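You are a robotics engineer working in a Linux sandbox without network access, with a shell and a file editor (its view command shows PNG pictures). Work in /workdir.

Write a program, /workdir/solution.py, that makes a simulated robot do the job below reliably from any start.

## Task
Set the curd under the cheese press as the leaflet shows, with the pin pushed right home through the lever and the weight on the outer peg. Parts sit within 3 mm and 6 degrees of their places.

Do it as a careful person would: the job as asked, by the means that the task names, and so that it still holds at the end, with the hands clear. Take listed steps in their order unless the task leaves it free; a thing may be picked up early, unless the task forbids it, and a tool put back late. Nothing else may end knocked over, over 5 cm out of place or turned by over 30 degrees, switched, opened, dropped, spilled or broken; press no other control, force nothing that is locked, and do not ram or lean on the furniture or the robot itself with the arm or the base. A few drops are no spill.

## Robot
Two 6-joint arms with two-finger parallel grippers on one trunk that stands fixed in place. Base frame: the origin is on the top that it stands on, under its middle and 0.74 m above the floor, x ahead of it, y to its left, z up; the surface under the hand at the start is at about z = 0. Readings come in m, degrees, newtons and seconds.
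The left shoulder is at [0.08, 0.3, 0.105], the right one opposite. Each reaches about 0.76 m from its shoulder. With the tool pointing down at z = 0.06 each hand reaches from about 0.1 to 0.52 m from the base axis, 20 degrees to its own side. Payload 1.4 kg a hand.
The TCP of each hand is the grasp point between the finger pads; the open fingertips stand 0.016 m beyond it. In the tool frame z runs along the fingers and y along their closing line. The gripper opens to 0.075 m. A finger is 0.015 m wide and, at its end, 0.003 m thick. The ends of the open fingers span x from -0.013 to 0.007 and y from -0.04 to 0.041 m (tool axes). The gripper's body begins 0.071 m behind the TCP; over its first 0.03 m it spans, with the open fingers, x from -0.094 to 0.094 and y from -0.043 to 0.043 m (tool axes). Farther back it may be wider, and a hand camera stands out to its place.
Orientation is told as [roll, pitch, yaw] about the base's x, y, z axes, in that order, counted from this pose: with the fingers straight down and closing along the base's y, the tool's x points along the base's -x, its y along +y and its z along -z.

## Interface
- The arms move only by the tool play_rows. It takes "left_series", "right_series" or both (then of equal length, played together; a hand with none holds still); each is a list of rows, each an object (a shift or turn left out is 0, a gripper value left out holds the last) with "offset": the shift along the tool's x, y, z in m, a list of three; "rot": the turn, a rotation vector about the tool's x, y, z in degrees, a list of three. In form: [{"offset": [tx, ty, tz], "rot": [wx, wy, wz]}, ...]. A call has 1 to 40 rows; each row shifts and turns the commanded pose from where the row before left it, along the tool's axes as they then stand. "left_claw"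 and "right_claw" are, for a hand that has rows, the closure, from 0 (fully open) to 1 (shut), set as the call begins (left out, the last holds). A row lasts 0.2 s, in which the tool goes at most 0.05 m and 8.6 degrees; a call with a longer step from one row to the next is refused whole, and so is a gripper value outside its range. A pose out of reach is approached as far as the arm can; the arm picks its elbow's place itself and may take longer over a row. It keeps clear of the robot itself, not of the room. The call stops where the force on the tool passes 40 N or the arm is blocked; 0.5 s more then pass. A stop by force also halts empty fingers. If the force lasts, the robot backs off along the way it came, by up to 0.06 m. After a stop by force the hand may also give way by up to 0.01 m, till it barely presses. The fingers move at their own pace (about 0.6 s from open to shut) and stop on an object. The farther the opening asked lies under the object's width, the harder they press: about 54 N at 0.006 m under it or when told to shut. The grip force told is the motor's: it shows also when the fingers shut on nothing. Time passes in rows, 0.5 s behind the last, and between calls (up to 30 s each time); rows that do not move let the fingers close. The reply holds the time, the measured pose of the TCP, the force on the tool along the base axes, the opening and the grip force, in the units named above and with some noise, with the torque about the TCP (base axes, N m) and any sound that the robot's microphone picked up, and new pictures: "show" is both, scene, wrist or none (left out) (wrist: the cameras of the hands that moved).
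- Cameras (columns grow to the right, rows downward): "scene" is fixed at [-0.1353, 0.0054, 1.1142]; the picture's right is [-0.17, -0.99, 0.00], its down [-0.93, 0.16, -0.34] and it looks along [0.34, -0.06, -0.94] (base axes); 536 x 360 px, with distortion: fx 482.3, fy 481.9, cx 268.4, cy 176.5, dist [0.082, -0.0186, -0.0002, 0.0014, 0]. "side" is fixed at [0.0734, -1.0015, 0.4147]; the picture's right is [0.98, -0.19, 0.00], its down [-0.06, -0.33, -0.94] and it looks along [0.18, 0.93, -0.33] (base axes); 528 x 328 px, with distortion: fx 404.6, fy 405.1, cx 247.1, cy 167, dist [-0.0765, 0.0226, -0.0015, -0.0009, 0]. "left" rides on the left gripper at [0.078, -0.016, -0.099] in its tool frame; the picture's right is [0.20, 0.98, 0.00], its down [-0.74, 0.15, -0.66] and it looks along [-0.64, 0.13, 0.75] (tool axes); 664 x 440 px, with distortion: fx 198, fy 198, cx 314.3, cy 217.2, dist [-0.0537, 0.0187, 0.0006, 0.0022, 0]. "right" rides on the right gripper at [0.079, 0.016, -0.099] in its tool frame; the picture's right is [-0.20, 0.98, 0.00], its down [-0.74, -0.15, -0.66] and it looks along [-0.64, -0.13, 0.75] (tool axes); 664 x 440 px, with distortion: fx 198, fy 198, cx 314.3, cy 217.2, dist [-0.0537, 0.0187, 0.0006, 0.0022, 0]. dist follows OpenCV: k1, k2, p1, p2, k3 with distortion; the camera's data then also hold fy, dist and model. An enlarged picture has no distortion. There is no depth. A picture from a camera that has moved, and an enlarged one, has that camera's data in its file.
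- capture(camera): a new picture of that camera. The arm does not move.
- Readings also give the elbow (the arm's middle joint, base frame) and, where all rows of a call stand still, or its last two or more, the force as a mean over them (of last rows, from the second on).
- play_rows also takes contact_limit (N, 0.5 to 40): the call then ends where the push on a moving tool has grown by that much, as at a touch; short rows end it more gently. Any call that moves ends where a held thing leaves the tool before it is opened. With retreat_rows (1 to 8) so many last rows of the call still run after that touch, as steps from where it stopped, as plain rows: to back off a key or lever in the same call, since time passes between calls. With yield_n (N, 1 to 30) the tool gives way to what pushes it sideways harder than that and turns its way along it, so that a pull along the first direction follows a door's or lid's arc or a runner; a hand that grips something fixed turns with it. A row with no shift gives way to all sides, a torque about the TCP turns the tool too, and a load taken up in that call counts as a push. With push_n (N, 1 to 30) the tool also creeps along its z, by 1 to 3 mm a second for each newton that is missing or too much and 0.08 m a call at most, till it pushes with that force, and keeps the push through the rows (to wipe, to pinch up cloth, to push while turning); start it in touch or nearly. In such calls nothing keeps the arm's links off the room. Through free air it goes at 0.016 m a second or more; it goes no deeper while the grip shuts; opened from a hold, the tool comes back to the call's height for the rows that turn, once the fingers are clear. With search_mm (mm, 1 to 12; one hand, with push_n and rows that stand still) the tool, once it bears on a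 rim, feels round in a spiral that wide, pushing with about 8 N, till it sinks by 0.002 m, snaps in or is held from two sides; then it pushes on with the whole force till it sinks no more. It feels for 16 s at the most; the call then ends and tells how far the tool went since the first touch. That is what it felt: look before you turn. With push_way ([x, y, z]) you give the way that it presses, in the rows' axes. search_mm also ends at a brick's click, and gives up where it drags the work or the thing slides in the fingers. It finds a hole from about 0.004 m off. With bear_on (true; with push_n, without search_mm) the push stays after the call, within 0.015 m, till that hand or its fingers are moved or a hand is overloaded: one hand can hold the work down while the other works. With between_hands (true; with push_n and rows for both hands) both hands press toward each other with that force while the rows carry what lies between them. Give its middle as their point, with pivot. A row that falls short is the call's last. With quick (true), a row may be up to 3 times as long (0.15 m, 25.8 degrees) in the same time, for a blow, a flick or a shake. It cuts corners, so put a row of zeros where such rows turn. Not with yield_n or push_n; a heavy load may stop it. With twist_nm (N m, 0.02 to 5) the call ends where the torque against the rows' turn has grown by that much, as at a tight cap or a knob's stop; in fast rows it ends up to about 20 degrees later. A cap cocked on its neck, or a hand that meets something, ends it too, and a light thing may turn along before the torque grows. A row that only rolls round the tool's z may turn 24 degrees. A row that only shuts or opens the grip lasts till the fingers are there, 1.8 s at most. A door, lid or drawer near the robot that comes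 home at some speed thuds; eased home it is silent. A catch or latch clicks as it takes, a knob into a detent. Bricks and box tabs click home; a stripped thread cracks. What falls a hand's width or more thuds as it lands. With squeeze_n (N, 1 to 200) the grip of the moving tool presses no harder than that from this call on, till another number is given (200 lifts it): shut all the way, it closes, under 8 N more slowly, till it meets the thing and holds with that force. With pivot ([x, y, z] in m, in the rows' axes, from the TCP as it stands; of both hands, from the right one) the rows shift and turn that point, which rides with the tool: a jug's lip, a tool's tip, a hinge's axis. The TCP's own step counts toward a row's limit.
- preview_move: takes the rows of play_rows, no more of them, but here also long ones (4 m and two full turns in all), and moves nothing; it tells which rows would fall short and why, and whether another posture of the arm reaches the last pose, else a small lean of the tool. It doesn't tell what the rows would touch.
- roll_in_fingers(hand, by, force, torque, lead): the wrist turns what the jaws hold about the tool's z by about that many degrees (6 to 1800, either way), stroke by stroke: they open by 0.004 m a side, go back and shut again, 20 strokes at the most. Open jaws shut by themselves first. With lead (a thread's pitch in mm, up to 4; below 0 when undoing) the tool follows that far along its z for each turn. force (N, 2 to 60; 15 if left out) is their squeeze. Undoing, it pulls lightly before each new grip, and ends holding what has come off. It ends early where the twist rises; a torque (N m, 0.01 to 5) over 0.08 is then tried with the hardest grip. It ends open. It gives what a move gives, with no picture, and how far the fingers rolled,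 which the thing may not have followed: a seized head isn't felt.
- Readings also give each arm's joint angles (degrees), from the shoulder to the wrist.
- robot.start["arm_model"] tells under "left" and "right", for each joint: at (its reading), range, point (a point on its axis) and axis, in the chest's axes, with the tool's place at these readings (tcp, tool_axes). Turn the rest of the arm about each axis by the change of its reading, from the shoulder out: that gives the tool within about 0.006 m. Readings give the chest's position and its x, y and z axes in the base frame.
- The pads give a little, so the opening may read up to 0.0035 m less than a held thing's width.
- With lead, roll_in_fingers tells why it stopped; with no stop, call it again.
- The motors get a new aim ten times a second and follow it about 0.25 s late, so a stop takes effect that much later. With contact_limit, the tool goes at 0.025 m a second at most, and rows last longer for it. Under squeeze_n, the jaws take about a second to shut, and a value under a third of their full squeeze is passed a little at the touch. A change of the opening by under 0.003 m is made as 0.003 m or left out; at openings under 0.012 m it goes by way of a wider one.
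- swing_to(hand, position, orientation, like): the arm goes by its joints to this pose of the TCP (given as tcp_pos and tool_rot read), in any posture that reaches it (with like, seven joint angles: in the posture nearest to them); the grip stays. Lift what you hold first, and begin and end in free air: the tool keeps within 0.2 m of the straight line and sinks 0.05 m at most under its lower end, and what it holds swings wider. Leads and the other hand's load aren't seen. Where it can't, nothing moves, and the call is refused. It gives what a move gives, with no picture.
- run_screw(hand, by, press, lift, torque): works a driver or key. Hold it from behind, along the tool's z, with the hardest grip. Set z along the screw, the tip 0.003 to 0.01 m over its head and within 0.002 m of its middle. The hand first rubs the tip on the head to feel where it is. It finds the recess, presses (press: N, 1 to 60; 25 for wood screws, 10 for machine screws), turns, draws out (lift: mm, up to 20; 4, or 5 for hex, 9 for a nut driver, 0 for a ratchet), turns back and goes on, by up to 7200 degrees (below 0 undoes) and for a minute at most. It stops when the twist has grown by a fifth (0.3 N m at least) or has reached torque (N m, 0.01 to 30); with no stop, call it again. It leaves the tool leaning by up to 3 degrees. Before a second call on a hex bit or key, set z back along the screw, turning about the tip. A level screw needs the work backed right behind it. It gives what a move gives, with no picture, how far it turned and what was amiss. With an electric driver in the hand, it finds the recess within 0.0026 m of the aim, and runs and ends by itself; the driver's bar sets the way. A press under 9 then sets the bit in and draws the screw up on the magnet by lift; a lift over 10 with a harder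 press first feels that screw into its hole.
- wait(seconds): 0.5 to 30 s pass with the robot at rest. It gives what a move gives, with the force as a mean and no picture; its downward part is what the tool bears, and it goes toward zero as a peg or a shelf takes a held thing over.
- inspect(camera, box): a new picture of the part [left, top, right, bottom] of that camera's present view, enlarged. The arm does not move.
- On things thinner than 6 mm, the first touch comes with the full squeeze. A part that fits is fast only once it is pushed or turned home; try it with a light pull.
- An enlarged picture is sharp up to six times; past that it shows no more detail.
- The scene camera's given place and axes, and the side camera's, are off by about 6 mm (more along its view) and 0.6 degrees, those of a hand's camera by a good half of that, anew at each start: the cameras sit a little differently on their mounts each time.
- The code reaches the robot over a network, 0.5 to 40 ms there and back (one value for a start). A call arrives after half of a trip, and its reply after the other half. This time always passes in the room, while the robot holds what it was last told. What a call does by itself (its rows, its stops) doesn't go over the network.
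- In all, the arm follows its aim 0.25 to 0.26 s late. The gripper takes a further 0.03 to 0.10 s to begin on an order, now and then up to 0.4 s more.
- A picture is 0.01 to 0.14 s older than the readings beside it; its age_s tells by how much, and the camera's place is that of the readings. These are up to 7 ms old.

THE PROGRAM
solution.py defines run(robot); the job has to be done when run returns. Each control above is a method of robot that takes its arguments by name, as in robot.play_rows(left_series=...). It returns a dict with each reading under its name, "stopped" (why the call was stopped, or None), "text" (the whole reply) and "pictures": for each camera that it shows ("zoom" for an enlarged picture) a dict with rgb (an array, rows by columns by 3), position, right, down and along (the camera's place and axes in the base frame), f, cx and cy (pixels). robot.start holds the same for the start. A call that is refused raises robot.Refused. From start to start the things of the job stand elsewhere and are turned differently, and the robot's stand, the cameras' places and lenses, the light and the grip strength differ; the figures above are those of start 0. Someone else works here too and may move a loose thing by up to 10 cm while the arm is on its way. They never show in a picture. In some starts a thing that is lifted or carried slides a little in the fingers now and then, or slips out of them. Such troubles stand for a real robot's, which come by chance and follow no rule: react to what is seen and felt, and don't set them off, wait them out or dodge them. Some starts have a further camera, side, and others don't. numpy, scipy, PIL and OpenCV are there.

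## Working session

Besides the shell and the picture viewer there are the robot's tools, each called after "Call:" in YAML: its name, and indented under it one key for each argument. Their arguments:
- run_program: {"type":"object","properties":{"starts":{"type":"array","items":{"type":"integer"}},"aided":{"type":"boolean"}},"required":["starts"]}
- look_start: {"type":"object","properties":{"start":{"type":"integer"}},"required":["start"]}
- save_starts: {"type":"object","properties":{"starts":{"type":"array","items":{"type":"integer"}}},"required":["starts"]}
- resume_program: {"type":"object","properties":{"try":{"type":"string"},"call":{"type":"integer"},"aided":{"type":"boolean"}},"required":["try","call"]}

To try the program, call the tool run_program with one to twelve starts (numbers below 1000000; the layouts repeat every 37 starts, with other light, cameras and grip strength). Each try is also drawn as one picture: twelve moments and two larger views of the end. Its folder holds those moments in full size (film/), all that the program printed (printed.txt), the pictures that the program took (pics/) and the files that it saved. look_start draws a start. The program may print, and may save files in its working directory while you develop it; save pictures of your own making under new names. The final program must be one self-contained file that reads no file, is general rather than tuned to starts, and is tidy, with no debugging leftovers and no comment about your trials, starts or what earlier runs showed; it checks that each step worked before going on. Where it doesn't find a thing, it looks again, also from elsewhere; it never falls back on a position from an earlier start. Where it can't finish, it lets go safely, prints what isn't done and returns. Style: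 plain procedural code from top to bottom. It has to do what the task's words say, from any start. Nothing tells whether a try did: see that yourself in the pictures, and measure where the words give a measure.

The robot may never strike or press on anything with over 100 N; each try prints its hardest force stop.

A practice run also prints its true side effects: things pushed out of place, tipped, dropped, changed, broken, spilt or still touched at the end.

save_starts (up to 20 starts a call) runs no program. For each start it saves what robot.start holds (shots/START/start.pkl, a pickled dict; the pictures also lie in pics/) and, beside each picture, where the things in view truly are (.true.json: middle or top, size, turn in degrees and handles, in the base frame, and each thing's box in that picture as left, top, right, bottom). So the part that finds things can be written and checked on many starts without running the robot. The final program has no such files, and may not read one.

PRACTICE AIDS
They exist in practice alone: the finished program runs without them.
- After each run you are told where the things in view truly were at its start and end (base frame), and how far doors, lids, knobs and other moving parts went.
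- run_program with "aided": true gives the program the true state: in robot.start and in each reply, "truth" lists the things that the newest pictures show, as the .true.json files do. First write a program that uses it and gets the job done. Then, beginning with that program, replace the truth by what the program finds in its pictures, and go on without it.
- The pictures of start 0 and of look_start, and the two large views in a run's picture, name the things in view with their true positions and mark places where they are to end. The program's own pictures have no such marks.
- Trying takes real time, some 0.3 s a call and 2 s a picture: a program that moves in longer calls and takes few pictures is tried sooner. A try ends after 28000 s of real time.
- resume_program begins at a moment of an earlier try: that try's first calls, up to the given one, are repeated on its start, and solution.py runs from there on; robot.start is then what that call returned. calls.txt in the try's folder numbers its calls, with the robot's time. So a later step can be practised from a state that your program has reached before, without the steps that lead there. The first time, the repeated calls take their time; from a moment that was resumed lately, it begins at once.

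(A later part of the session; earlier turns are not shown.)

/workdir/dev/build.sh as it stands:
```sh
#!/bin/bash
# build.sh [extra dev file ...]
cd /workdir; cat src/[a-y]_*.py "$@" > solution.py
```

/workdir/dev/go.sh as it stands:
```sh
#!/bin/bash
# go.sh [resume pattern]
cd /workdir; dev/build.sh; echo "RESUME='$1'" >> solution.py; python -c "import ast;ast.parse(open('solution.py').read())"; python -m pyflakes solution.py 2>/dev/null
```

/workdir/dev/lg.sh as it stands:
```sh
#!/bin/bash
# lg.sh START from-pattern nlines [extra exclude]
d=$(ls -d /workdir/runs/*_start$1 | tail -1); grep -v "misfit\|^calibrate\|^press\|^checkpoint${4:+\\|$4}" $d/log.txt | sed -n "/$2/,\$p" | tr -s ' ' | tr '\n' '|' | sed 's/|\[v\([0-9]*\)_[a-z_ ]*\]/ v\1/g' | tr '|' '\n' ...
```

Call:
run_program:
  starts: [20,21,22,23,24,25,26,27,28,29,30,31]

```text
start 20: the program ran to its end; ended at 632 s after 466 calls; force stops 0; side effects: none; picture: runs/038_start20/film.png
truly, at the start (base frame, m): whey dish middle [0.442, 0.058, 0.011], turned -33.0 degrees; cheese mould middle [0.149, -0.104, 0.035], turned 91.0 degrees; cheese curd middle [0.314, 0.154, 0.028], turned 180.0 degrees; wooden follower middle [0.152, -0.277, 0.018], turned -102.0 degrees; push rod middle [0.134, -0.516, 0.022], turned 79.0 degrees; press lever middle [0.508, -0.507, 0.035], turned -71.0 degrees; pivot pin middle [0.415, -0.323, 0.01], turned -135.0 degrees; iron weight middle [0.364, -0.527, 0.023], turned -11.0 degrees; pin rest middle [0.35, -0.425, 0.014], turned -90.0 degrees; curd slate middle [0.262, 0.118, 0.004], turned -72.0 degrees; lever rest middle [0.509, -0.509, 0.007], turned -71.0 degrees; rod rest middle [0.255, -0.515, 0.01], turned -90.0 degrees; leaflet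 middle [0.656, -0.124, 0.133], turned -90.0 degrees; ripening cheese middle [0.65, -0.565, 0.034], turned -90.0 degrees; ripening cheese middle [0.65, -0.64, 0.034], turned -90.0 degrees; ripening slats middle [0.65, -0.64, 0.007], turned -90.0 degrees
truly, at the end (base frame, m): whey dish middle [0.3, -0.184, 0.031], turned -20.0 degrees; cheese mould middle [0.299, -0.184, 0.059], turned 46.0 degrees; cheese curd middle [0.301, -0.184, 0.048], turned -177.0 degrees; wooden follower middle [0.299, -0.185, 0.09], turned -133.0 degrees; push rod middle [0.299, -0.185, 0.116], turned 172.0 degrees; press lever middle [0.299, -0.203, 0.158], turned -90.0 degrees; pivot pin middle [0.293, -0.095, 0.15], turned -90.0 degrees; iron weight middle [0.299, -0.307, 0.182], turned 17.0 degrees
The curd is under the press.

start 21: the program ran to its end; ended at 512 s after 431 calls; force stops 0; side effects: none; picture: runs/038_start21/film.png
truly, at the start (base frame, m): whey dish middle [0.38, 0.245, 0.011], turned -31.0 degrees; cheese mould middle [0.348, 0.383, 0.035], turned 141.0 degrees; cheese curd middle [0.136, 0.168, 0.024], turned -53.0 degrees; wooden follower middle [0.088, 0.054, 0.018], turned -18.0 degrees; push rod middle [0.537, -0.211, 0.022], turned -179.0 degrees; press lever middle [0.395, -0.247, 0.035], turned -90.0 degrees; pivot pin middle [0.318, -0.166, 0.01], turned -130.0 degrees; iron weight middle [0.199, -0.196, 0.023], turned -160.0 degrees; lever rest middle [0.395, -0.25, 0.007], turned -90.0 degrees; pin rest middle [0.29, -0.212, 0.014], turned -84.0 degrees; ripening cheese middle [0.6, -0.315, 0.034], turned -90.0 degrees; rod rest middle [0.205, -0.265, 0.01], turned -90.0 degrees; curd slate middle [0.225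, 0.395, 0.004], turned -90.0 degrees; ripening cheese middle [0.6, -0.39, 0.034], turned -90.0 degrees; ripening slats middle [0.6, -0.39, 0.007], turned -90.0 degrees; leaflet middle [0.595, 0.124, 0.133], turned -92.0 degrees
truly, at the end (base frame, m): whey dish middle [0.251, 0.066, 0.031], turned -63.0 degrees; cheese mould middle [0.251, 0.065, 0.059], turned 81.0 degrees; cheese curd middle [0.252, 0.066, 0.048], turned -84.0 degrees; wooden follower middle [0.251, 0.064, 0.09], turned -107.0 degrees; push rod middle [0.251, 0.064, 0.116], turned -134.0 degrees; press lever middle [0.25, 0.047, 0.158], turned -90.0 degrees; pivot pin middle [0.242, 0.155, 0.15], turned -90.0 degrees; iron weight middle [0.25, -0.056, 0.182], turned -100.0 degrees
The curd is under the press.

start 22: the program ran to its end; ended at 584 s after 499 calls; force stops 0; side effects: none; picture: runs/038_start22/film.png
truly, at the start (base frame, m): whey dish middle [0.417, 0.623, 0.011], turned 7.0 degrees; cheese mould middle [0.442, 0.25, 0.035], turned -27.0 degrees; cheese curd middle [0.078, 0.482, 0.024], turned 98.0 degrees; wooden follower middle [0.167, 0.14, 0.018], turned -97.0 degrees; push rod middle [0.179, 0.059, 0.022], turned 30.0 degrees; press lever middle [0.554, 0.001, 0.021], turned -72.0 degrees; pivot pin middle [0.292, 0.141, 0.01], turned 63.0 degrees; iron weight middle [0.331, -0.063, 0.023], turned -115.0 degrees; pin rest middle [0.35, 0.075, 0.014], turned -90.0 degrees; leaflet middle [0.611, 0.451, 0.133], turned -87.0 degrees; ripening cheese middle [0.655, -0.235, 0.034], turned -93.0 degrees; ripening cheese middle [0.659, -0.16, 0.034], turned -93.0 degrees; ripening slats middle [0.659, -0.16, 0.007], turned -93.0 degrees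; lever rest middle [0.445, 0.0, 0.007], turned -90.0 degrees; rod rest middle [0.255, -0.015, 0.01], turned -90.0 degrees; ripening cheese middle [0.663, -0.085, 0.034], turned -93.0 degrees
truly, at the end (base frame, m): whey dish middle [0.3, 0.315, 0.031], turned 34.0 degrees; cheese mould middle [0.3, 0.315, 0.059], turned 48.0 degrees; cheese curd middle [0.299, 0.317, 0.048], turned -6.0 degrees; wooden follower middle [0.3, 0.315, 0.09], turned -67.0 degrees; press lever middle [0.299, 0.297, 0.158], turned -90.0 degrees; pivot pin middle [0.292, 0.405, 0.15], turned -90.0 degrees; iron weight middle [0.3, 0.194, 0.182], turned -125.0 degrees
Trouble: stopped in row 6 (left hand): the held thing left the tool; the commanded pose is now the measured one
The curd is under the press.

start 23: the program ran to its end; ended at 536 s after 437 calls; force stops 0; side effects: none; picture: runs/038_start23/film.png
truly, at the start (base frame, m): whey dish middle [0.258, 0.105, 0.011], turned -36.0 degrees; cheese mould middle [0.471, 0.092, 0.035], turned 128.0 degrees; cheese curd middle [0.238, 0.237, 0.031], turned -27.0 degrees; wooden follower middle [0.445, -0.163, 0.018], turned 150.0 degrees; push rod middle [0.164, -0.059, 0.022], turned 46.0 degrees; press lever middle [0.45, -0.408, 0.035], turned -101.0 degrees; pivot pin middle [0.234, -0.339, 0.01], turned -75.0 degrees; iron weight middle [0.337, -0.411, 0.023], turned 89.0 degrees; pin rest middle [0.3, -0.325, 0.014], turned -82.0 degrees; lever rest middle [0.45, -0.41, 0.007], turned -101.0 degrees; curd slate middle [0.251, 0.267, 0.004], turned -54.0 degrees; rod rest middle [0.255, -0.415, 0.01], turned -90.0 degrees; leaflet middle [0.639, -0.11, 0.133], turned -91.0 degrees;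 ripening cheese middle [0.65, -0.465, 0.034], turned -90.0 degrees; ripening cheese middle [0.65, -0.54, 0.034], turned -90.0 degrees; ripening slats middle [0.65, -0.54, 0.007], turned -90.0 degrees
truly, at the end (base frame, m): whey dish middle [0.3, -0.085, 0.031], turned 36.0 degrees; cheese mould middle [0.3, -0.084, 0.059], turned 158.0 degrees; cheese curd middle [0.301, -0.085, 0.048], turned -56.0 degrees; wooden follower middle [0.3, -0.085, 0.09], turned -150.0 degrees; push rod middle [0.299, -0.085, 0.116], turned 31.0 degrees; press lever middle [0.3, -0.103, 0.158], turned -90.0 degrees; pivot pin middle [0.292, 0.005, 0.15], turned -89.0 degrees; iron weight middle [0.3, -0.206, 0.182], turned 129.0 degrees
The curd is under the press.

start 24: the program ran to its end; ended at 567 s after 444 calls; force stops 0; side effects: none; picture: runs/038_start24/film.png
truly, at the start (base frame, m): whey dish middle [0.427, 0.191, 0.011], turned -61.0 degrees; cheese mould middle [0.136, -0.13, 0.035], turned -164.0 degrees; cheese curd middle [0.162, 0.241, 0.029], turned -152.0 degrees; wooden follower middle [0.468, -0.171, 0.018], turned 175.0 degrees; push rod middle [0.187, -0.472, 0.022], turned 110.0 degrees; press lever middle [0.504, -0.417, 0.021], turned -109.0 degrees; pivot pin middle [0.373, -0.246, 0.01], turned 109.0 degrees; iron weight middle [0.335, -0.4, 0.023], turned 18.0 degrees; pin rest middle [0.35, -0.325, 0.014], turned -90.0 degrees; lever rest middle [0.454, -0.42, 0.007], turned -100.0 degrees; rod rest middle [0.255, -0.415, 0.01], turned -90.0 degrees; curd slate middle [0.217, 0.234, 0.004], turned -69.0 degrees; ripening cheese middle [0.65, -0.465, 0.034], turned -90.0 degrees; leaflet middle [0.643, -0.035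, 0.133], turned -93.0 degrees; ripening cheese middle [0.65, -0.54, 0.034], turned -90.0 degrees; ripening slats middle [0.65, -0.54, 0.007], turned -90.0 degrees
truly, at the end (base frame, m): whey dish middle [0.299, -0.085, 0.031], turned -106.0 degrees; cheese mould middle [0.299, -0.085, 0.059], turned -167.0 degrees; cheese curd middle [0.299, -0.087, 0.048], turned 126.0 degrees; wooden follower middle [0.299, -0.084, 0.09], turned -123.0 degrees; push rod middle [0.299, -0.084, 0.116], turned -175.0 degrees; press lever middle [0.3, -0.103, 0.158], turned -90.0 degrees; pivot pin middle [0.292, 0.005, 0.15], turned -90.0 degrees; iron weight middle [0.3, -0.206, 0.182], turned 48.0 degrees
The curd is under the press.

start 25: the program ran to its end; ended at 554 s after 441 calls; force stops 0; side effects: none; picture: runs/038_start25/film.png
truly, at the start (base frame, m): whey dish middle [0.137, 0.126, 0.011], turned -113.0 degrees; cheese mould middle [0.449, 0.046, 0.035], turned 61.0 degrees; cheese curd middle [0.409, 0.266, 0.028], turned 179.0 degrees; wooden follower middle [0.204, -0.169, 0.018], turned 10.0 degrees; push rod middle [0.339, -0.21, 0.022], turned -144.0 degrees; press lever middle [0.499, -0.367, 0.014], turned -120.0 degrees; pivot pin middle [0.395, -0.134, 0.01], turned -1.0 degrees; iron weight middle [0.363, -0.406, 0.023], turned 176.0 degrees; lever rest middle [0.436, -0.302, 0.007], turned -89.0 degrees; curd slate middle [0.4, 0.204, 0.004], turned -125.0 degrees; pin rest middle [0.45, -0.161, 0.014], turned -120.0 degrees; rod rest middle [0.255, -0.315, 0.01], turned -90.0 degrees; ripening cheese middle [0.65, -0.365, 0.034], turned -90.0 degrees; ripening cheese middle [0.65, -0.44, 0.034], turned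 -90.0 degrees; ripening slats middle [0.65, -0.44, 0.007], turned -90.0 degrees; leaflet middle [0.637, 0.073, 0.133], turned -95.0 degrees
truly, at the end (base frame, m): whey dish middle [0.3, 0.016, 0.031], turned -114.0 degrees; cheese mould middle [0.3, 0.015, 0.059], turned 90.0 degrees; cheese curd middle [0.302, 0.016, 0.048], turned 146.0 degrees; wooden follower middle [0.299, 0.015, 0.09], turned -41.0 degrees; push rod middle [0.299, 0.016, 0.116], turned -99.0 degrees; press lever middle [0.3, -0.003, 0.158], turned -90.0 degrees; pivot pin middle [0.292, 0.105, 0.15], turned -89.0 degrees; iron weight middle [0.3, -0.106, 0.183], turned -123.0 degrees
The curd is under the press.

start 26: the program ran to its end; ended at 628 s after 481 calls; force stops 0; side effects: none; picture: runs/038_start26/film.png
truly, at the start (base frame, m): whey dish middle [0.421, 0.019, 0.011], turned 4.0 degrees; cheese mould middle [0.203, 0.015, 0.035], turned -81.0 degrees; cheese curd middle [0.229, 0.165, 0.028], turned -8.0 degrees; wooden follower middle [0.138, -0.446, 0.018], turned -101.0 degrees; push rod middle [0.264, -0.349, 0.022], turned -150.0 degrees; press lever middle [0.446, -0.283, 0.021], turned 96.0 degrees; pivot pin middle [0.371, -0.343, 0.01], turned 114.0 degrees; iron weight middle [0.341, -0.515, 0.023], turned -164.0 degrees; pin rest middle [0.35, -0.425, 0.014], turned -90.0 degrees; curd slate middle [0.29, 0.167, 0.004], turned -106.0 degrees; lever rest middle [0.445, -0.5, 0.007], turned -90.0 degrees; rod rest middle [0.255, -0.515, 0.01], turned -90.0 degrees; leaflet middle [0.627, -0.055, 0.133], turned -84.0 degrees; ripening cheese middle [0.65, -0.565, 0.034], turned -90.0 degrees; ripening cheese middle [0.65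, -0.64, 0.034], turned -90.0 degrees; ripening slats middle [0.65, -0.64, 0.007], turned -90.0 degrees
truly, at the end (base frame, m): whey dish middle [0.3, -0.186, 0.031], turned 36.0 degrees; cheese mould middle [0.3, -0.185, 0.059], turned -82.0 degrees; wooden follower middle [0.3, -0.185, 0.09], turned -41.0 degrees; push rod middle [0.299, -0.185, 0.116], turned -137.0 degrees; press lever middle [0.3, -0.203, 0.158], turned -90.0 degrees; pivot pin middle [0.292, -0.095, 0.15], turned -90.0 degrees; iron weight middle [0.301, -0.306, 0.183], turned -134.0 degrees
Trouble: stopped in row 6 (right hand): the held thing left the tool; the commanded pose is now the measured one
The curd is under the press.

start 27: the program ran to its end; ended at 565 s after 457 calls; force stops 0; side effects: none; picture: runs/038_start27/film.png
truly, at the start (base frame, m): whey dish middle [0.408, 0.259, 0.011], turned -16.0 degrees; cheese mould middle [0.154, 0.216, 0.035], turned -162.0 degrees; cheese curd middle [0.275, 0.197, 0.024], turned 92.0 degrees; wooden follower middle [0.424, 0.059, 0.018], turned 110.0 degrees; push rod middle [0.204, -0.217, 0.022], turned -37.0 degrees; press lever middle [0.498, -0.314, 0.035], turned -60.0 degrees; pivot pin middle [0.381, -0.304, 0.01], turned -65.0 degrees; iron weight middle [0.243, -0.432, 0.023], turned -117.0 degrees; pin rest middle [0.35, -0.225, 0.014], turned -90.0 degrees; lever rest middle [0.499, -0.316, 0.007], turned -60.0 degrees; curd slate middle [0.275, 0.345, 0.004], turned -90.0 degrees; rod rest middle [0.255, -0.315, 0.01], turned -90.0 degrees; ripening cheese middle [0.65, -0.365, 0.034], turned -90.0 degrees; ripening cheese middle [0.65, -0.44, 0.034], turned -90.0 degrees; leaflet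 middle [0.646, 0.097, 0.133], turned -87.0 degrees; ripening slats middle [0.65, -0.44, 0.007], turned -90.0 degrees
truly, at the end (base frame, m): whey dish middle [0.299, 0.015, 0.031], turned -47.0 degrees; cheese mould middle [0.299, 0.016, 0.059], turned 152.0 degrees; cheese curd middle [0.3, 0.015, 0.048], turned 170.0 degrees; wooden follower middle [0.3, 0.016, 0.09], turned -130.0 degrees; push rod middle [0.301, 0.016, 0.116], turned -7.0 degrees; press lever middle [0.301, -0.003, 0.158], turned -90.0 degrees; pivot pin middle [0.292, 0.105, 0.15], turned -89.0 degrees; iron weight middle [0.3, -0.107, 0.182], turned -25.0 degrees
The curd is under the press.

start 28: the program ran to its end; ended at 576 s after 467 calls; force stops 0; side effects: none; picture: runs/038_start28/film.png
truly, at the start (base frame, m): whey dish middle [0.427, 0.168, 0.011], turned 39.0 degrees; cheese mould middle [0.24, 0.224, 0.035], turned 23.0 degrees; cheese curd middle [0.058, 0.143, 0.024], turned -53.0 degrees; wooden follower middle [0.479, -0.164, 0.018], turned -81.0 degrees; push rod middle [0.172, -0.111, 0.022], turned 142.0 degrees; press lever middle [0.516, -0.343, 0.014], turned -75.0 degrees; pivot pin middle [0.329, -0.165, 0.01], turned -135.0 degrees; iron weight middle [0.337, -0.338, 0.023], turned -93.0 degrees; pin rest middle [0.35, -0.225, 0.014], turned -90.0 degrees; lever rest middle [0.449, -0.368, 0.007], turned -60.0 degrees; curd slate middle [0.275, 0.345, 0.004], turned -90.0 degrees; rod rest middle [0.255, -0.315, 0.01], turned -90.0 degrees; ripening cheese middle [0.65, -0.365, 0.034], turned -90.0 degrees; ripening cheese middle [0.65, -0.44, 0.034], turned -90.0 degrees; ripening slats middle [0.65, -0.44, 0.007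], turned -90.0 degrees; ripening cheese middle [0.65, -0.515, 0.034], turned -90.0 degrees
truly, at the end (base frame, m): whey dish middle [0.3, 0.016, 0.031], turned -66.0 degrees; cheese mould middle [0.3, 0.017, 0.059], turned 8.0 degrees; cheese curd middle [0.302, 0.016, 0.048], turned -127.0 degrees; wooden follower middle [0.3, 0.017, 0.09], turned -21.0 degrees; push rod middle [0.3, 0.016, 0.116], turned 158.0 degrees; press lever middle [0.3, -0.003, 0.158], turned -90.0 degrees; pivot pin middle [0.292, 0.105, 0.15], turned 90.0 degrees; iron weight middle [0.3, -0.107, 0.182], turned -48.0 degrees
Trouble: the lever does not sit right
The curd is under the press.

start 29: the program ran to its end; ended at 662 s after 314 calls; force stops 0; side effects: none; picture: runs/038_start29/film.png
truly, at the start (base frame, m): whey dish middle [0.376, 0.011, 0.011], turned -79.0 degrees; cheese mould middle [0.138, 0.129, 0.035], turned 136.0 degrees; cheese curd middle [0.38, 0.188, 0.024], turned -33.0 degrees; wooden follower middle [0.173, -0.333, 0.018], turned -25.0 degrees; push rod middle [0.145, -0.542, 0.022], turned 128.0 degrees; press lever middle [0.555, -0.353, 0.015], turned -17.0 degrees; pivot pin middle [0.31, -0.417, 0.01], turned 170.0 degrees; iron weight middle [0.33, -0.563, 0.023], turned -95.0 degrees; lever rest middle [0.442, -0.366, 0.007], turned -94.0 degrees; pin rest middle [0.34, -0.439, 0.014], turned -110.0 degrees; curd slate middle [0.275, 0.145, 0.004], turned -90.0 degrees; rod rest middle [0.255, -0.515, 0.01], turned -90.0 degrees; leaflet middle [0.634, -0.035, 0.133], turned -93.0 degrees; ripening cheese middle [0.65, -0.565, 0.034], turned -90.0 degrees; ripening cheese middle [0.65, -0.64, 0.034],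 turned -90.0 degrees; ripening slats middle [0.65, -0.64, 0.007], turned -90.0 degrees
truly, at the end (base frame, m): whey dish middle [0.3, -0.185, 0.031], turned -141.0 degrees; cheese mould middle [0.299, -0.185, 0.059], turned 151.0 degrees; cheese curd middle [0.298, -0.187, 0.048], turned -63.0 degrees; wooden follower middle [0.299, -0.186, 0.09], turned -161.0 degrees; push rod middle [0.299, -0.185, 0.116], turned -128.0 degrees; press lever middle [0.555, -0.353, 0.015], turned -17.0 degrees; pivot pin middle [0.309, -0.419, 0.01], turned 173.0 degrees; iron weight middle [0.33, -0.563, 0.023], turned -95.0 degrees
Trouble: stopped in row 6 (right hand): the held thing left the tool; the commanded pose is now the measured one
Trouble: the lever cannot be taken as it lies
Trouble: the lever cannot be taken as it lies
Trouble: the lever cannot be taken as it lies
Trouble: the lever cannot be taken as it lies
Trouble: the lever cannot be taken as it lies
Trouble: the lever cannot be taken as it lies
Trouble: the lever cannot be taken as it lies
Trouble: the lever cannot be taken as it lies
Trouble: the lever cannot be taken as planned
Trouble: the lever cannot be taken as it lies
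Trouble: the lever cannot be taken as it lies
Trouble: the lever cannot be taken as it lies
Trouble: the lever cannot be taken as it lies
Not done: lever, pin, weight

start 30: the program ran to its end; ended at 720 s after 451 calls; force stops 0; side effects: none; picture: runs/038_start30/film.png
truly, at the start (base frame, m): whey dish middle [0.41, 0.258, 0.011], turned -169.0 degrees; cheese mould middle [0.427, 0.033, 0.035], turned -5.0 degrees; cheese curd middle [0.15, 0.141, 0.024], turned -166.0 degrees; wooden follower middle [0.134, -0.008, 0.018], turned 133.0 degrees; push rod middle [0.193, -0.098, 0.022], turned -44.0 degrees; press lever middle [0.438, -0.347, 0.035], turned -90.0 degrees; pivot pin middle [0.248, -0.199, 0.01], turned -122.0 degrees; iron weight middle [0.344, -0.341, 0.023], turned -13.0 degrees; lever rest middle [0.438, -0.349, 0.007], turned -90.0 degrees; curd slate middle [0.275, 0.345, 0.004], turned -90.0 degrees; pin rest middle [0.292, -0.221, 0.014], turned -78.0 degrees; rod rest middle [0.255, -0.315, 0.01], turned -90.0 degrees; ripening cheese middle [0.65, -0.365, 0.034], turned -90.0 degrees; ripening cheese middle [0.65, -0.44, 0.034], turned -90.0 degrees; ripening slats middle [0.65, -0.44, 0.007], turned -90.0 degrees; ripening cheese middle [0.65, -0.515, 0.034], turned -90.0 degrees
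truly, at the end (base frame, m): whey dish middle [0.299, 0.015, 0.031], turned 144.0 degrees; cheese mould middle [0.3, 0.015, 0.059], turned -4.0 degrees; cheese curd middle [0.301, 0.015, 0.048], turned 164.0 degrees; wooden follower middle [0.299, 0.015, 0.09], turned 133.0 degrees; push rod middle [0.299, 0.015, 0.116], turned -44.0 degrees; press lever middle [0.3, -0.003, 0.158], turned -90.0 degrees; pivot pin middle [0.293, 0.105, 0.15], turned -89.0 degrees; iron weight middle [0.299, -0.106, 0.182], turned 48.0 degrees
Trouble: the rod cannot be taken as planned
Trouble: the rod cannot be taken as planned
Trouble: the rod cannot be taken as it lies
Trouble: the rod is not where it was
Trouble: the rod cannot be taken as it lies
The curd is under the press.

start 31: the program ran to its end; ended at 570 s after 329 calls; force stops 0; side effects: none; picture: runs/038_start31/film.png
truly, at the start (base frame, m): whey dish middle [0.414, 0.089, 0.011], turned 86.0 degrees; cheese mould middle [0.203, -0.127, 0.035], turned -132.0 degrees; cheese curd middle [0.298, -0.078, 0.024], turned -81.0 degrees; wooden follower middle [0.099, -0.467, 0.018], turned 134.0 degrees; push rod middle [0.177, -0.575, 0.022], turned 31.0 degrees; press lever middle [0.535, -0.598, 0.035], turned -82.0 degrees; pivot pin middle [0.408, -0.485, 0.01], turned -101.0 degrees; iron weight middle [0.268, -0.72, 0.023], turned 160.0 degrees; leaflet middle [0.569, -0.227, 0.133], turned -89.0 degrees; pin rest middle [0.404, -0.529, 0.014], turned -53.0 degrees; curd slate middle [0.275, 0.045, 0.004], turned -90.0 degrees; rod rest middle [0.255, -0.615, 0.01], turned -90.0 degrees; lever rest middle [0.535, -0.6, 0.007], turned -82.0 degrees
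truly, at the end (base frame, m): whey dish middle [0.3, -0.284, 0.031], turned 140.0 degrees; cheese mould middle [0.3, -0.284, 0.059], turned -28.0 degrees; cheese curd middle [0.302, -0.283, 0.048], turned -55.0 degrees; wooden follower middle [0.299, -0.285, 0.09], turned -166.0 degrees; push rod middle [0.299, -0.285, 0.116], turned 106.0 degrees; press lever middle [0.036, -0.43, 0.014], turned -165.0 degrees; pivot pin middle [0.408, -0.485, 0.01], turned -101.0 degrees; iron weight middle [0.268, -0.72, 0.023], turned 160.0 degrees
Trouble: the lever cannot be taken as planned
Trouble: the lever cannot be taken as it lies
Trouble: the lever cannot be taken as it lies
Trouble: the lever cannot be taken as it lies
Trouble: the lever cannot be taken as it lies
Trouble: the lever cannot be taken as it lies
Trouble: the lever cannot be taken as it lies
Trouble: the lever cannot be taken as it lies
Trouble: the lever cannot be taken as it lies
Trouble: the lever cannot be taken as it lies
Trouble: the lever cannot be taken as it lies
Trouble: the lever cannot be taken as it lies
Trouble: the lever cannot be taken as it lies
Not done: lever, pin, weight
```

```bash
cd /workdir; ls runs/038_start29 runs/038_start29/film | head -30; cmp solution.py dev/final1.py && echo same
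```

```text
runs/038_start29:
calls.txt
film
film.png
pics
printed.txt
solution.py

runs/038_start29/film:
00_0s.png
01_49s.png
02_74s.png
03_106s.png
04_136s.png
05_175s.png
06_207s.png
07_260s.png
08_322s.png
09_422s.png
10_544s.png
11_662s.png
same
```

View /workdir/runs/038_start29/film.png

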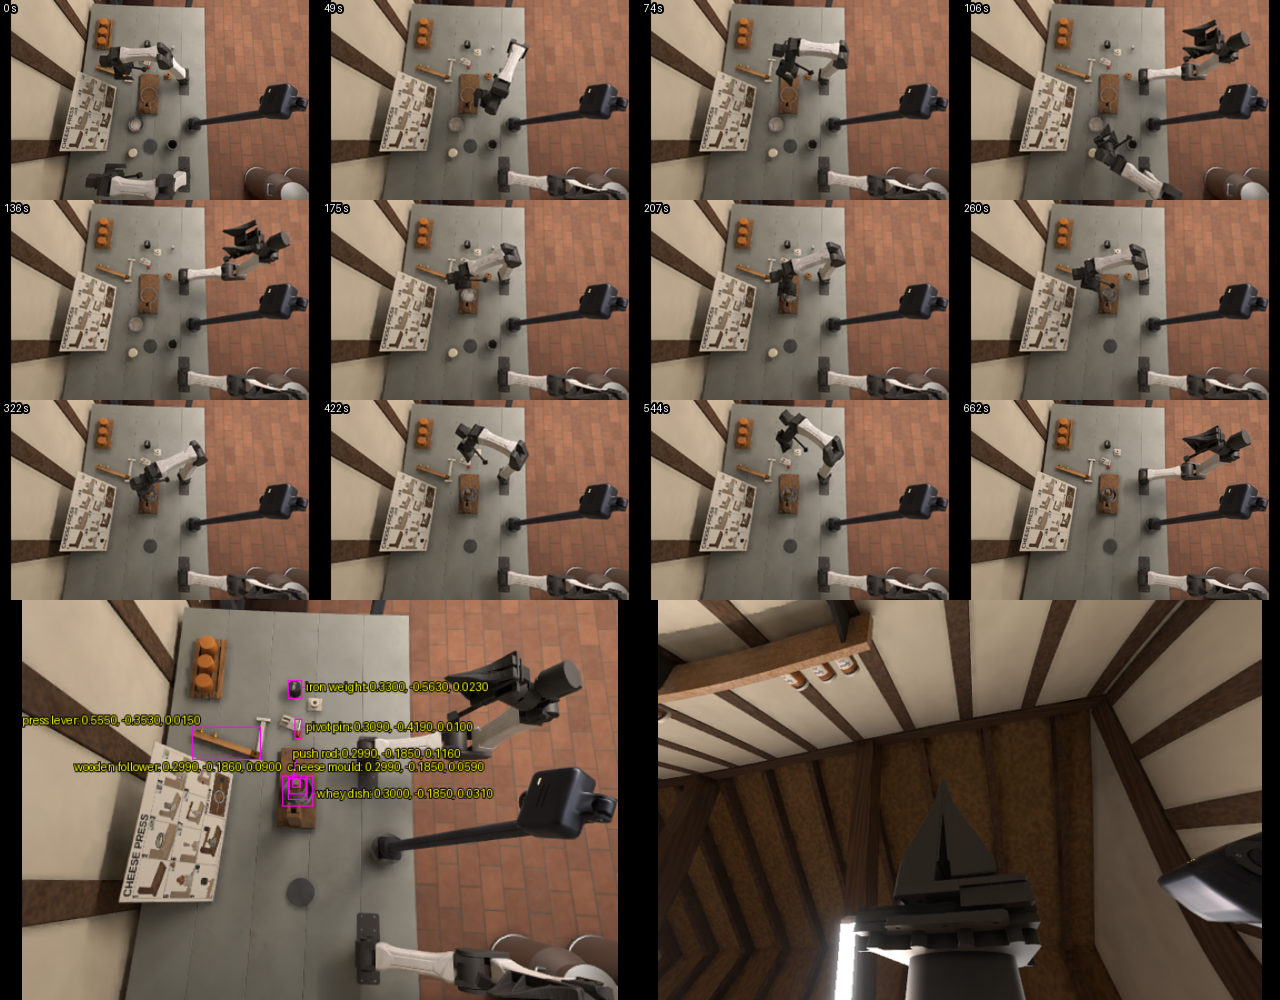

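View /workdir/runs/038_start31/film.png

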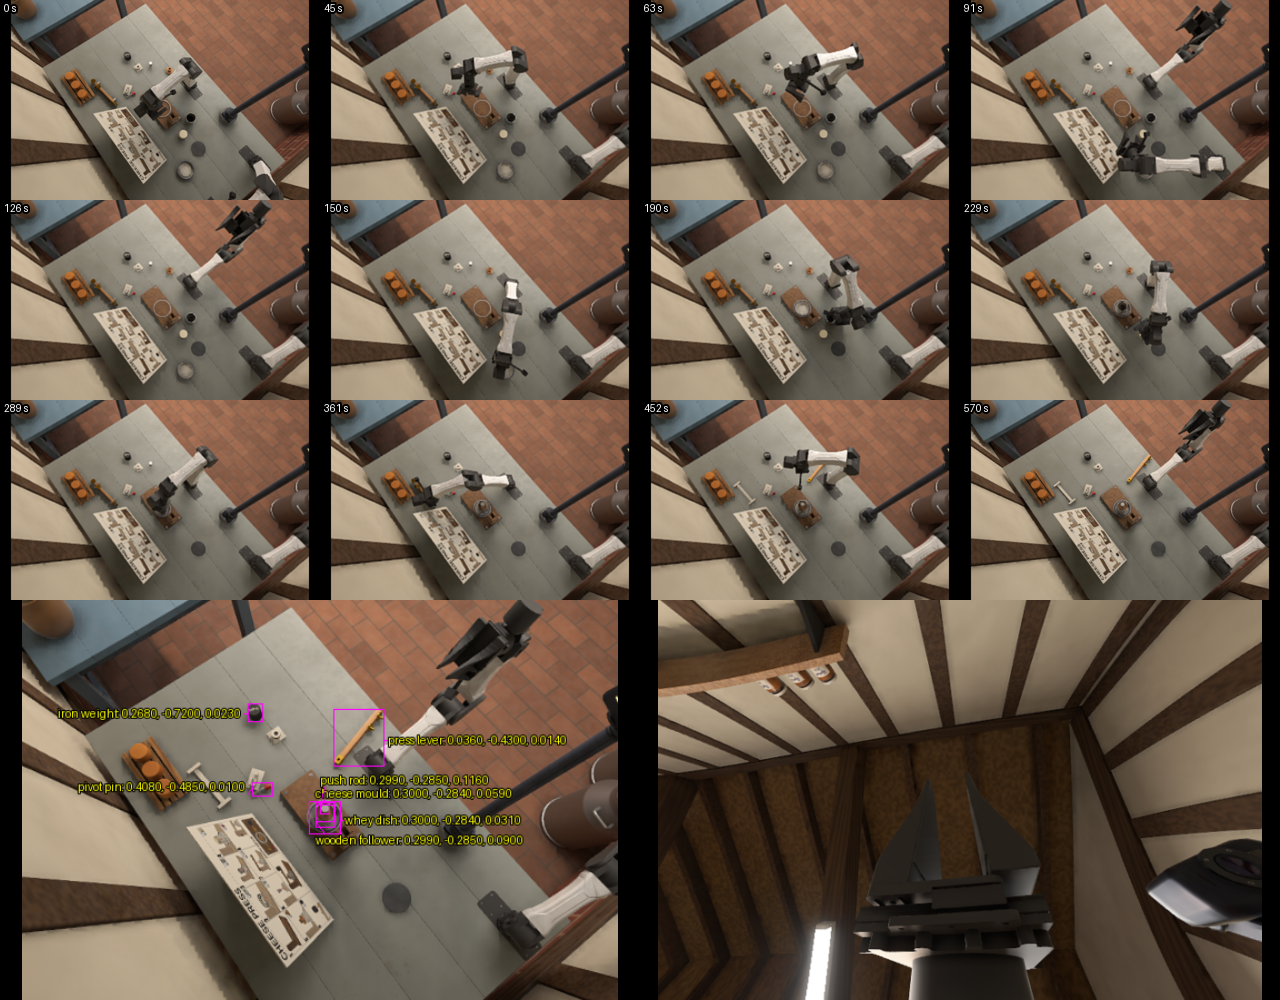

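```bash
cd /workdir; dev/go.sh; tail -1 solution.py
```

```text
RESUME=''
```

Call:
run_program:
  starts: [29,31,30,28]

```text
start 29: the program ran to its end; ended at 626 s after 313 calls; force stops 0; side effects: none; picture: runs/039_start29/film.png
truly, at the start (base frame, m): whey dish middle [0.376, 0.011, 0.011], turned -79.0 degrees; cheese mould middle [0.138, 0.129, 0.035], turned 136.0 degrees; cheese curd middle [0.38, 0.188, 0.024], turned -33.0 degrees; wooden follower middle [0.173, -0.333, 0.018], turned -25.0 degrees; push rod middle [0.145, -0.542, 0.022], turned 128.0 degrees; press lever middle [0.555, -0.353, 0.015], turned -17.0 degrees; pivot pin middle [0.31, -0.417, 0.01], turned 170.0 degrees; iron weight middle [0.33, -0.563, 0.023], turned -95.0 degrees; lever rest middle [0.442, -0.366, 0.007], turned -94.0 degrees; pin rest middle [0.34, -0.439, 0.014], turned -110.0 degrees; curd slate middle [0.275, 0.145, 0.004], turned -90.0 degrees; rod rest middle [0.255, -0.515, 0.01], turned -90.0 degrees; leaflet middle [0.634, -0.035, 0.133], turned -93.0 degrees; ripening cheese middle [0.65, -0.565, 0.034], turned -90.0 degrees; ripening cheese middle [0.65, -0.64, 0.034], turned -90.0 degrees; ripening slats middle [0.65, -0.64, 0.007], turned -90.0 degrees
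truly, at the end (base frame, m): whey dish middle [0.299, -0.184, 0.031], turned -140.0 degrees; cheese mould middle [0.3, -0.185, 0.059], turned 148.0 degrees; cheese curd middle [0.301, -0.184, 0.048], turned -63.0 degrees; wooden follower middle [0.3, -0.184, 0.09], turned -161.0 degrees; push rod middle [0.3, -0.185, 0.116], turned -128.0 degrees; press lever middle [0.555, -0.353, 0.015], turned -17.0 degrees; pivot pin middle [0.301, 0.065, 0.01], turned -70.0 degrees; iron weight middle [0.33, -0.563, 0.023], turned -95.0 degrees
Trouble: the lever cannot be taken as it lies
Trouble: the lever cannot be taken as it lies
Trouble: the lever cannot be taken as it lies
Trouble: the lever cannot be taken as it lies
Trouble: the lever cannot be taken as it lies
Trouble: the lever cannot be taken as it lies
Trouble: the lever cannot be taken as it lies
Trouble: the lever cannot be taken as it lies
Trouble: the lever cannot be taken as planned
Trouble: the lever cannot be taken as it lies
Trouble: the lever cannot be taken as it lies
Trouble: the lever cannot be taken as it lies
Trouble: the lever cannot be taken as it lies
Not done: lever, pin, weight

start 31: the program ran to its end; ended at 1483 s after 630 calls; force stops 0; side effects: none; picture: runs/039_start31/film.png
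truly, at the start (base frame, m): whey dish middle [0.414, 0.089, 0.011], turned 86.0 degrees; cheese mould middle [0.203, -0.127, 0.035], turned -132.0 degrees; cheese curd middle [0.298, -0.078, 0.024], turned -81.0 degrees; wooden follower middle [0.099, -0.467, 0.018], turned 134.0 degrees; push rod middle [0.177, -0.575, 0.022], turned 31.0 degrees; press lever middle [0.535, -0.598, 0.035], turned -82.0 degrees; pivot pin middle [0.408, -0.485, 0.01], turned -101.0 degrees; iron weight middle [0.268, -0.72, 0.023], turned 160.0 degrees; leaflet middle [0.569, -0.227, 0.133], turned -89.0 degrees; pin rest middle [0.404, -0.529, 0.014], turned -53.0 degrees; curd slate middle [0.275, 0.045, 0.004], turned -90.0 degrees; rod rest middle [0.255, -0.615, 0.01], turned -90.0 degrees; lever rest middle [0.535, -0.6, 0.007], turned -82.0 degrees
truly, at the end (base frame, m): whey dish middle [0.301, -0.285, 0.031], turned 140.0 degrees; cheese mould middle [0.3, -0.284, 0.059], turned -129.0 degrees; cheese curd middle [0.298, -0.285, 0.048], turned -36.0 degrees; wooden follower middle [0.3, -0.284, 0.09], turned -150.0 degrees; push rod middle [0.299, -0.284, 0.116], turned 106.0 degrees; press lever middle [0.3, -0.303, 0.158], turned -90.0 degrees; pivot pin middle [0.293, -0.195, 0.149], turned -90.0 degrees; iron weight middle [0.268, -0.72, 0.023], turned 160.0 degrees
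Trouble: the lever is not in the fingers as it should be
Trouble: the weight is not where it was
Trouble: the weight cannot be taken as planned
Trouble: the weight is not where it was
Trouble: the weight is not where it was
Trouble: the weight is not where it was
Trouble: the weight is not where it was
Trouble: the weight is not where it was
Trouble: the weight cannot be taken as planned
Trouble: the weight cannot be taken as it lies
Trouble: the weight cannot be taken as it lies
Trouble: the weight cannot be taken as planned
Trouble: the weight cannot be taken as it lies
Trouble: the weight is not where it was
Trouble: the weight is not where it was
Not done: weight

start 30: the program ran to its end; ended at 665 s after 439 calls; force stops 0; side effects: none; picture: runs/039_start30/film.png
truly, at the start (base frame, m): whey dish middle [0.41, 0.258, 0.011], turned -169.0 degrees; cheese mould middle [0.427, 0.033, 0.035], turned -5.0 degrees; cheese curd middle [0.15, 0.141, 0.024], turned -166.0 degrees; wooden follower middle [0.134, -0.008, 0.018], turned 133.0 degrees; push rod middle [0.193, -0.098, 0.022], turned -44.0 degrees; press lever middle [0.438, -0.347, 0.035], turned -90.0 degrees; pivot pin middle [0.248, -0.199, 0.01], turned -122.0 degrees; iron weight middle [0.344, -0.341, 0.023], turned -13.0 degrees; lever rest middle [0.438, -0.349, 0.007], turned -90.0 degrees; curd slate middle [0.275, 0.345, 0.004], turned -90.0 degrees; pin rest middle [0.292, -0.221, 0.014], turned -78.0 degrees; rod rest middle [0.255, -0.315, 0.01], turned -90.0 degrees; ripening cheese middle [0.65, -0.365, 0.034], turned -90.0 degrees; ripening cheese middle [0.65, -0.44, 0.034], turned -90.0 degrees; ripening slats middle [0.65, -0.44, 0.007], turned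 -90.0 degrees; ripening cheese middle [0.65, -0.515, 0.034], turned -90.0 degrees
truly, at the end (base frame, m): whey dish middle [0.3, 0.015, 0.031], turned 144.0 degrees; cheese mould middle [0.3, 0.016, 0.059], turned -5.0 degrees; cheese curd middle [0.3, 0.017, 0.048], turned 163.0 degrees; wooden follower middle [0.3, 0.015, 0.09], turned 132.0 degrees; push rod middle [0.3, 0.014, 0.116], turned -44.0 degrees; press lever middle [0.3, -0.003, 0.158], turned -90.0 degrees; pivot pin middle [0.292, 0.105, 0.15], turned -89.0 degrees; iron weight middle [0.3, -0.107, 0.182], turned 47.0 degrees
Trouble: the rod is not where it was
Trouble: the rod cannot be taken as it lies
The curd is under the press.

start 28: the program ran to its end; ended at 528 s after 418 calls; force stops 0; side effects: none; picture: runs/039_start28/film.png
truly, at the start (base frame, m): whey dish middle [0.427, 0.168, 0.011], turned 39.0 degrees; cheese mould middle [0.24, 0.224, 0.035], turned 23.0 degrees; cheese curd middle [0.058, 0.143, 0.024], turned -53.0 degrees; wooden follower middle [0.479, -0.164, 0.018], turned -81.0 degrees; push rod middle [0.172, -0.111, 0.022], turned 142.0 degrees; press lever middle [0.516, -0.343, 0.014], turned -75.0 degrees; pivot pin middle [0.329, -0.165, 0.01], turned -135.0 degrees; iron weight middle [0.337, -0.338, 0.023], turned -93.0 degrees; pin rest middle [0.35, -0.225, 0.014], turned -90.0 degrees; lever rest middle [0.449, -0.368, 0.007], turned -60.0 degrees; curd slate middle [0.275, 0.345, 0.004], turned -90.0 degrees; rod rest middle [0.255, -0.315, 0.01], turned -90.0 degrees; ripening cheese middle [0.65, -0.365, 0.034], turned -90.0 degrees; ripening cheese middle [0.65, -0.44, 0.034], turned -90.0 degrees; ripening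 slats middle [0.65, -0.44, 0.007], turned -90.0 degrees; ripening cheese middle [0.65, -0.515, 0.034], turned -90.0 degrees
truly, at the end (base frame, m): whey dish middle [0.301, 0.016, 0.031], turned -65.0 degrees; cheese mould middle [0.3, 0.016, 0.059], turned 8.0 degrees; cheese curd middle [0.302, 0.016, 0.048], turned -112.0 degrees; wooden follower middle [0.299, 0.016, 0.09], turned -21.0 degrees; push rod middle [0.299, 0.016, 0.116], turned 157.0 degrees; press lever middle [0.301, -0.003, 0.158], turned -90.0 degrees; pivot pin middle [0.292, 0.105, 0.15], turned 90.0 degrees; iron weight middle [0.3, -0.106, 0.182], turned -48.0 degrees
The curd is under the press.
```

```bash
cd /workdir; dev/lg.sh 29 "===== lever" 70 "^settle\|^feel"; ls runs/039_start29 | grep cp
```

```text
===== lever
choose pin [-inf -inf] 5.3 right [289. 57. 10. -16. 89. 16.]
plan right 5.61 44 [-24. 2. 126. 46. 8. 71.] vetoes 0
look pin 0.69 [-0.7 1. 4.7 1. -0.2 -6.4] [ 309.1 -416.6 14.5] v069
plan right 5.35 44 [-24. 2. 124. 49. 7. 77.] vetoes 0
look pin 0.79 [-0.5 -2.5 -2.9 -0.7 0.1 -0. ] [ 308.6 -419.2 11.8] v070
plan right 5.36 44 [-24. 2. 125. 48. 8. 77.] vetoes 0
closed pin 0.0185 [-0.5 0.6 0.1 0.1 -0.2 0.1] v071
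grip pin 0.94 0.94 [-1.3 0.3 1.1 0. -0.6 0.3] 0.0185
plan right 4.94 2 [58. 33. 84. 52. 4. 39.] vetoes 0 v072
grip pin 0.94 0.94 [-0. 0. 0.1 -0. -0. -0. ] 0.0185
===== lever
choose pin [5.3 5.16] 7.8 right None
choose weight [-inf 5.88] 8.38 right None
choose lever [-inf -inf] -inf left None
search near lever 0.51 v073
TROUBLE the lever cannot be taken as it lies 
===== lever
choose pin [5.3 4.46] 7.8 left None
choose weight [-inf 5.88] 8.38 right None
choose lever [-inf -inf] -inf left None
search near lever 0.52 v074
TROUBLE the lever cannot be taken as it lies 
===== lever
choose pin [5.3 4.46] 7.8 left None
choose weight [-inf 5.88] 8.38 right None
choose lever [-inf -inf] -inf left None
 leaning lever 0.46 0.49
search near lever 0.49 v075
TROUBLE the lever cannot be taken as it lies 
===== lever
choose pin [5.3 4.46] 7.8 left None
choose weight [-inf 5.88] 8.38 right None
choose lever [-inf -inf] -inf left None
search near lever 0.56 v076
TROUBLE the lever cannot be taken as it lies 
===== lever
choose pin [5.3 4.46] 7.8 left None
choose weight [-inf 5.88] 8.38 right None
choose lever [-inf -inf] -inf left None
 leaning lever 0.48 0.45
search near lever 0.48 v077
TROUBLE the lever cannot be taken as it lies 
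===== lever
choose pin [5.3 4.46] 7.8 left None
choose weight [-inf 5.88] 8.38 right None
choose lever [-inf -inf] -inf left None
 leaning lever 0.37 0.4
search near lever 0.4 v078
TROUBLE the lever cannot be taken as it lies 
===== lever
choose pin [5.3 4.46] 7.8 left None
choose weight [-inf 5.88] 8.38 right None
choose lever [-inf -inf] -inf left None
search near lever 0.59 v079
TROUBLE the lever cannot be taken as it lies 
===== lever
choose pin [5.3 4.46] 7.8 left None
choose weight [-inf 5.88] 8.38 right None
choose lever [-inf -inf] -inf left None
 leaning lever 0.39 0.39
search near lever 0.39 v080
TROUBLE the lever cannot be taken as it lies 
===== lever
choose pin [5.3 4.46] 7.8 left None
choose weight [-inf 5.88] 8.38 right None
choose lever [ -inf -4.87] -2.37 right None
look lever 0.6 [-0.1 -1.1 -4.6 2.9 -1.8 -0.2] [ 566.1 -336.9 11.1] v081
TROUBLE the lever cannot be taken as planned 
===== lever
cp056_dish.pkl
cp105_mould.pkl
cp144_curd.pkl
cp182_follower.pkl
cp221_rod.pkl
cp255_pin.pkl
cp300_lever.pkl
```

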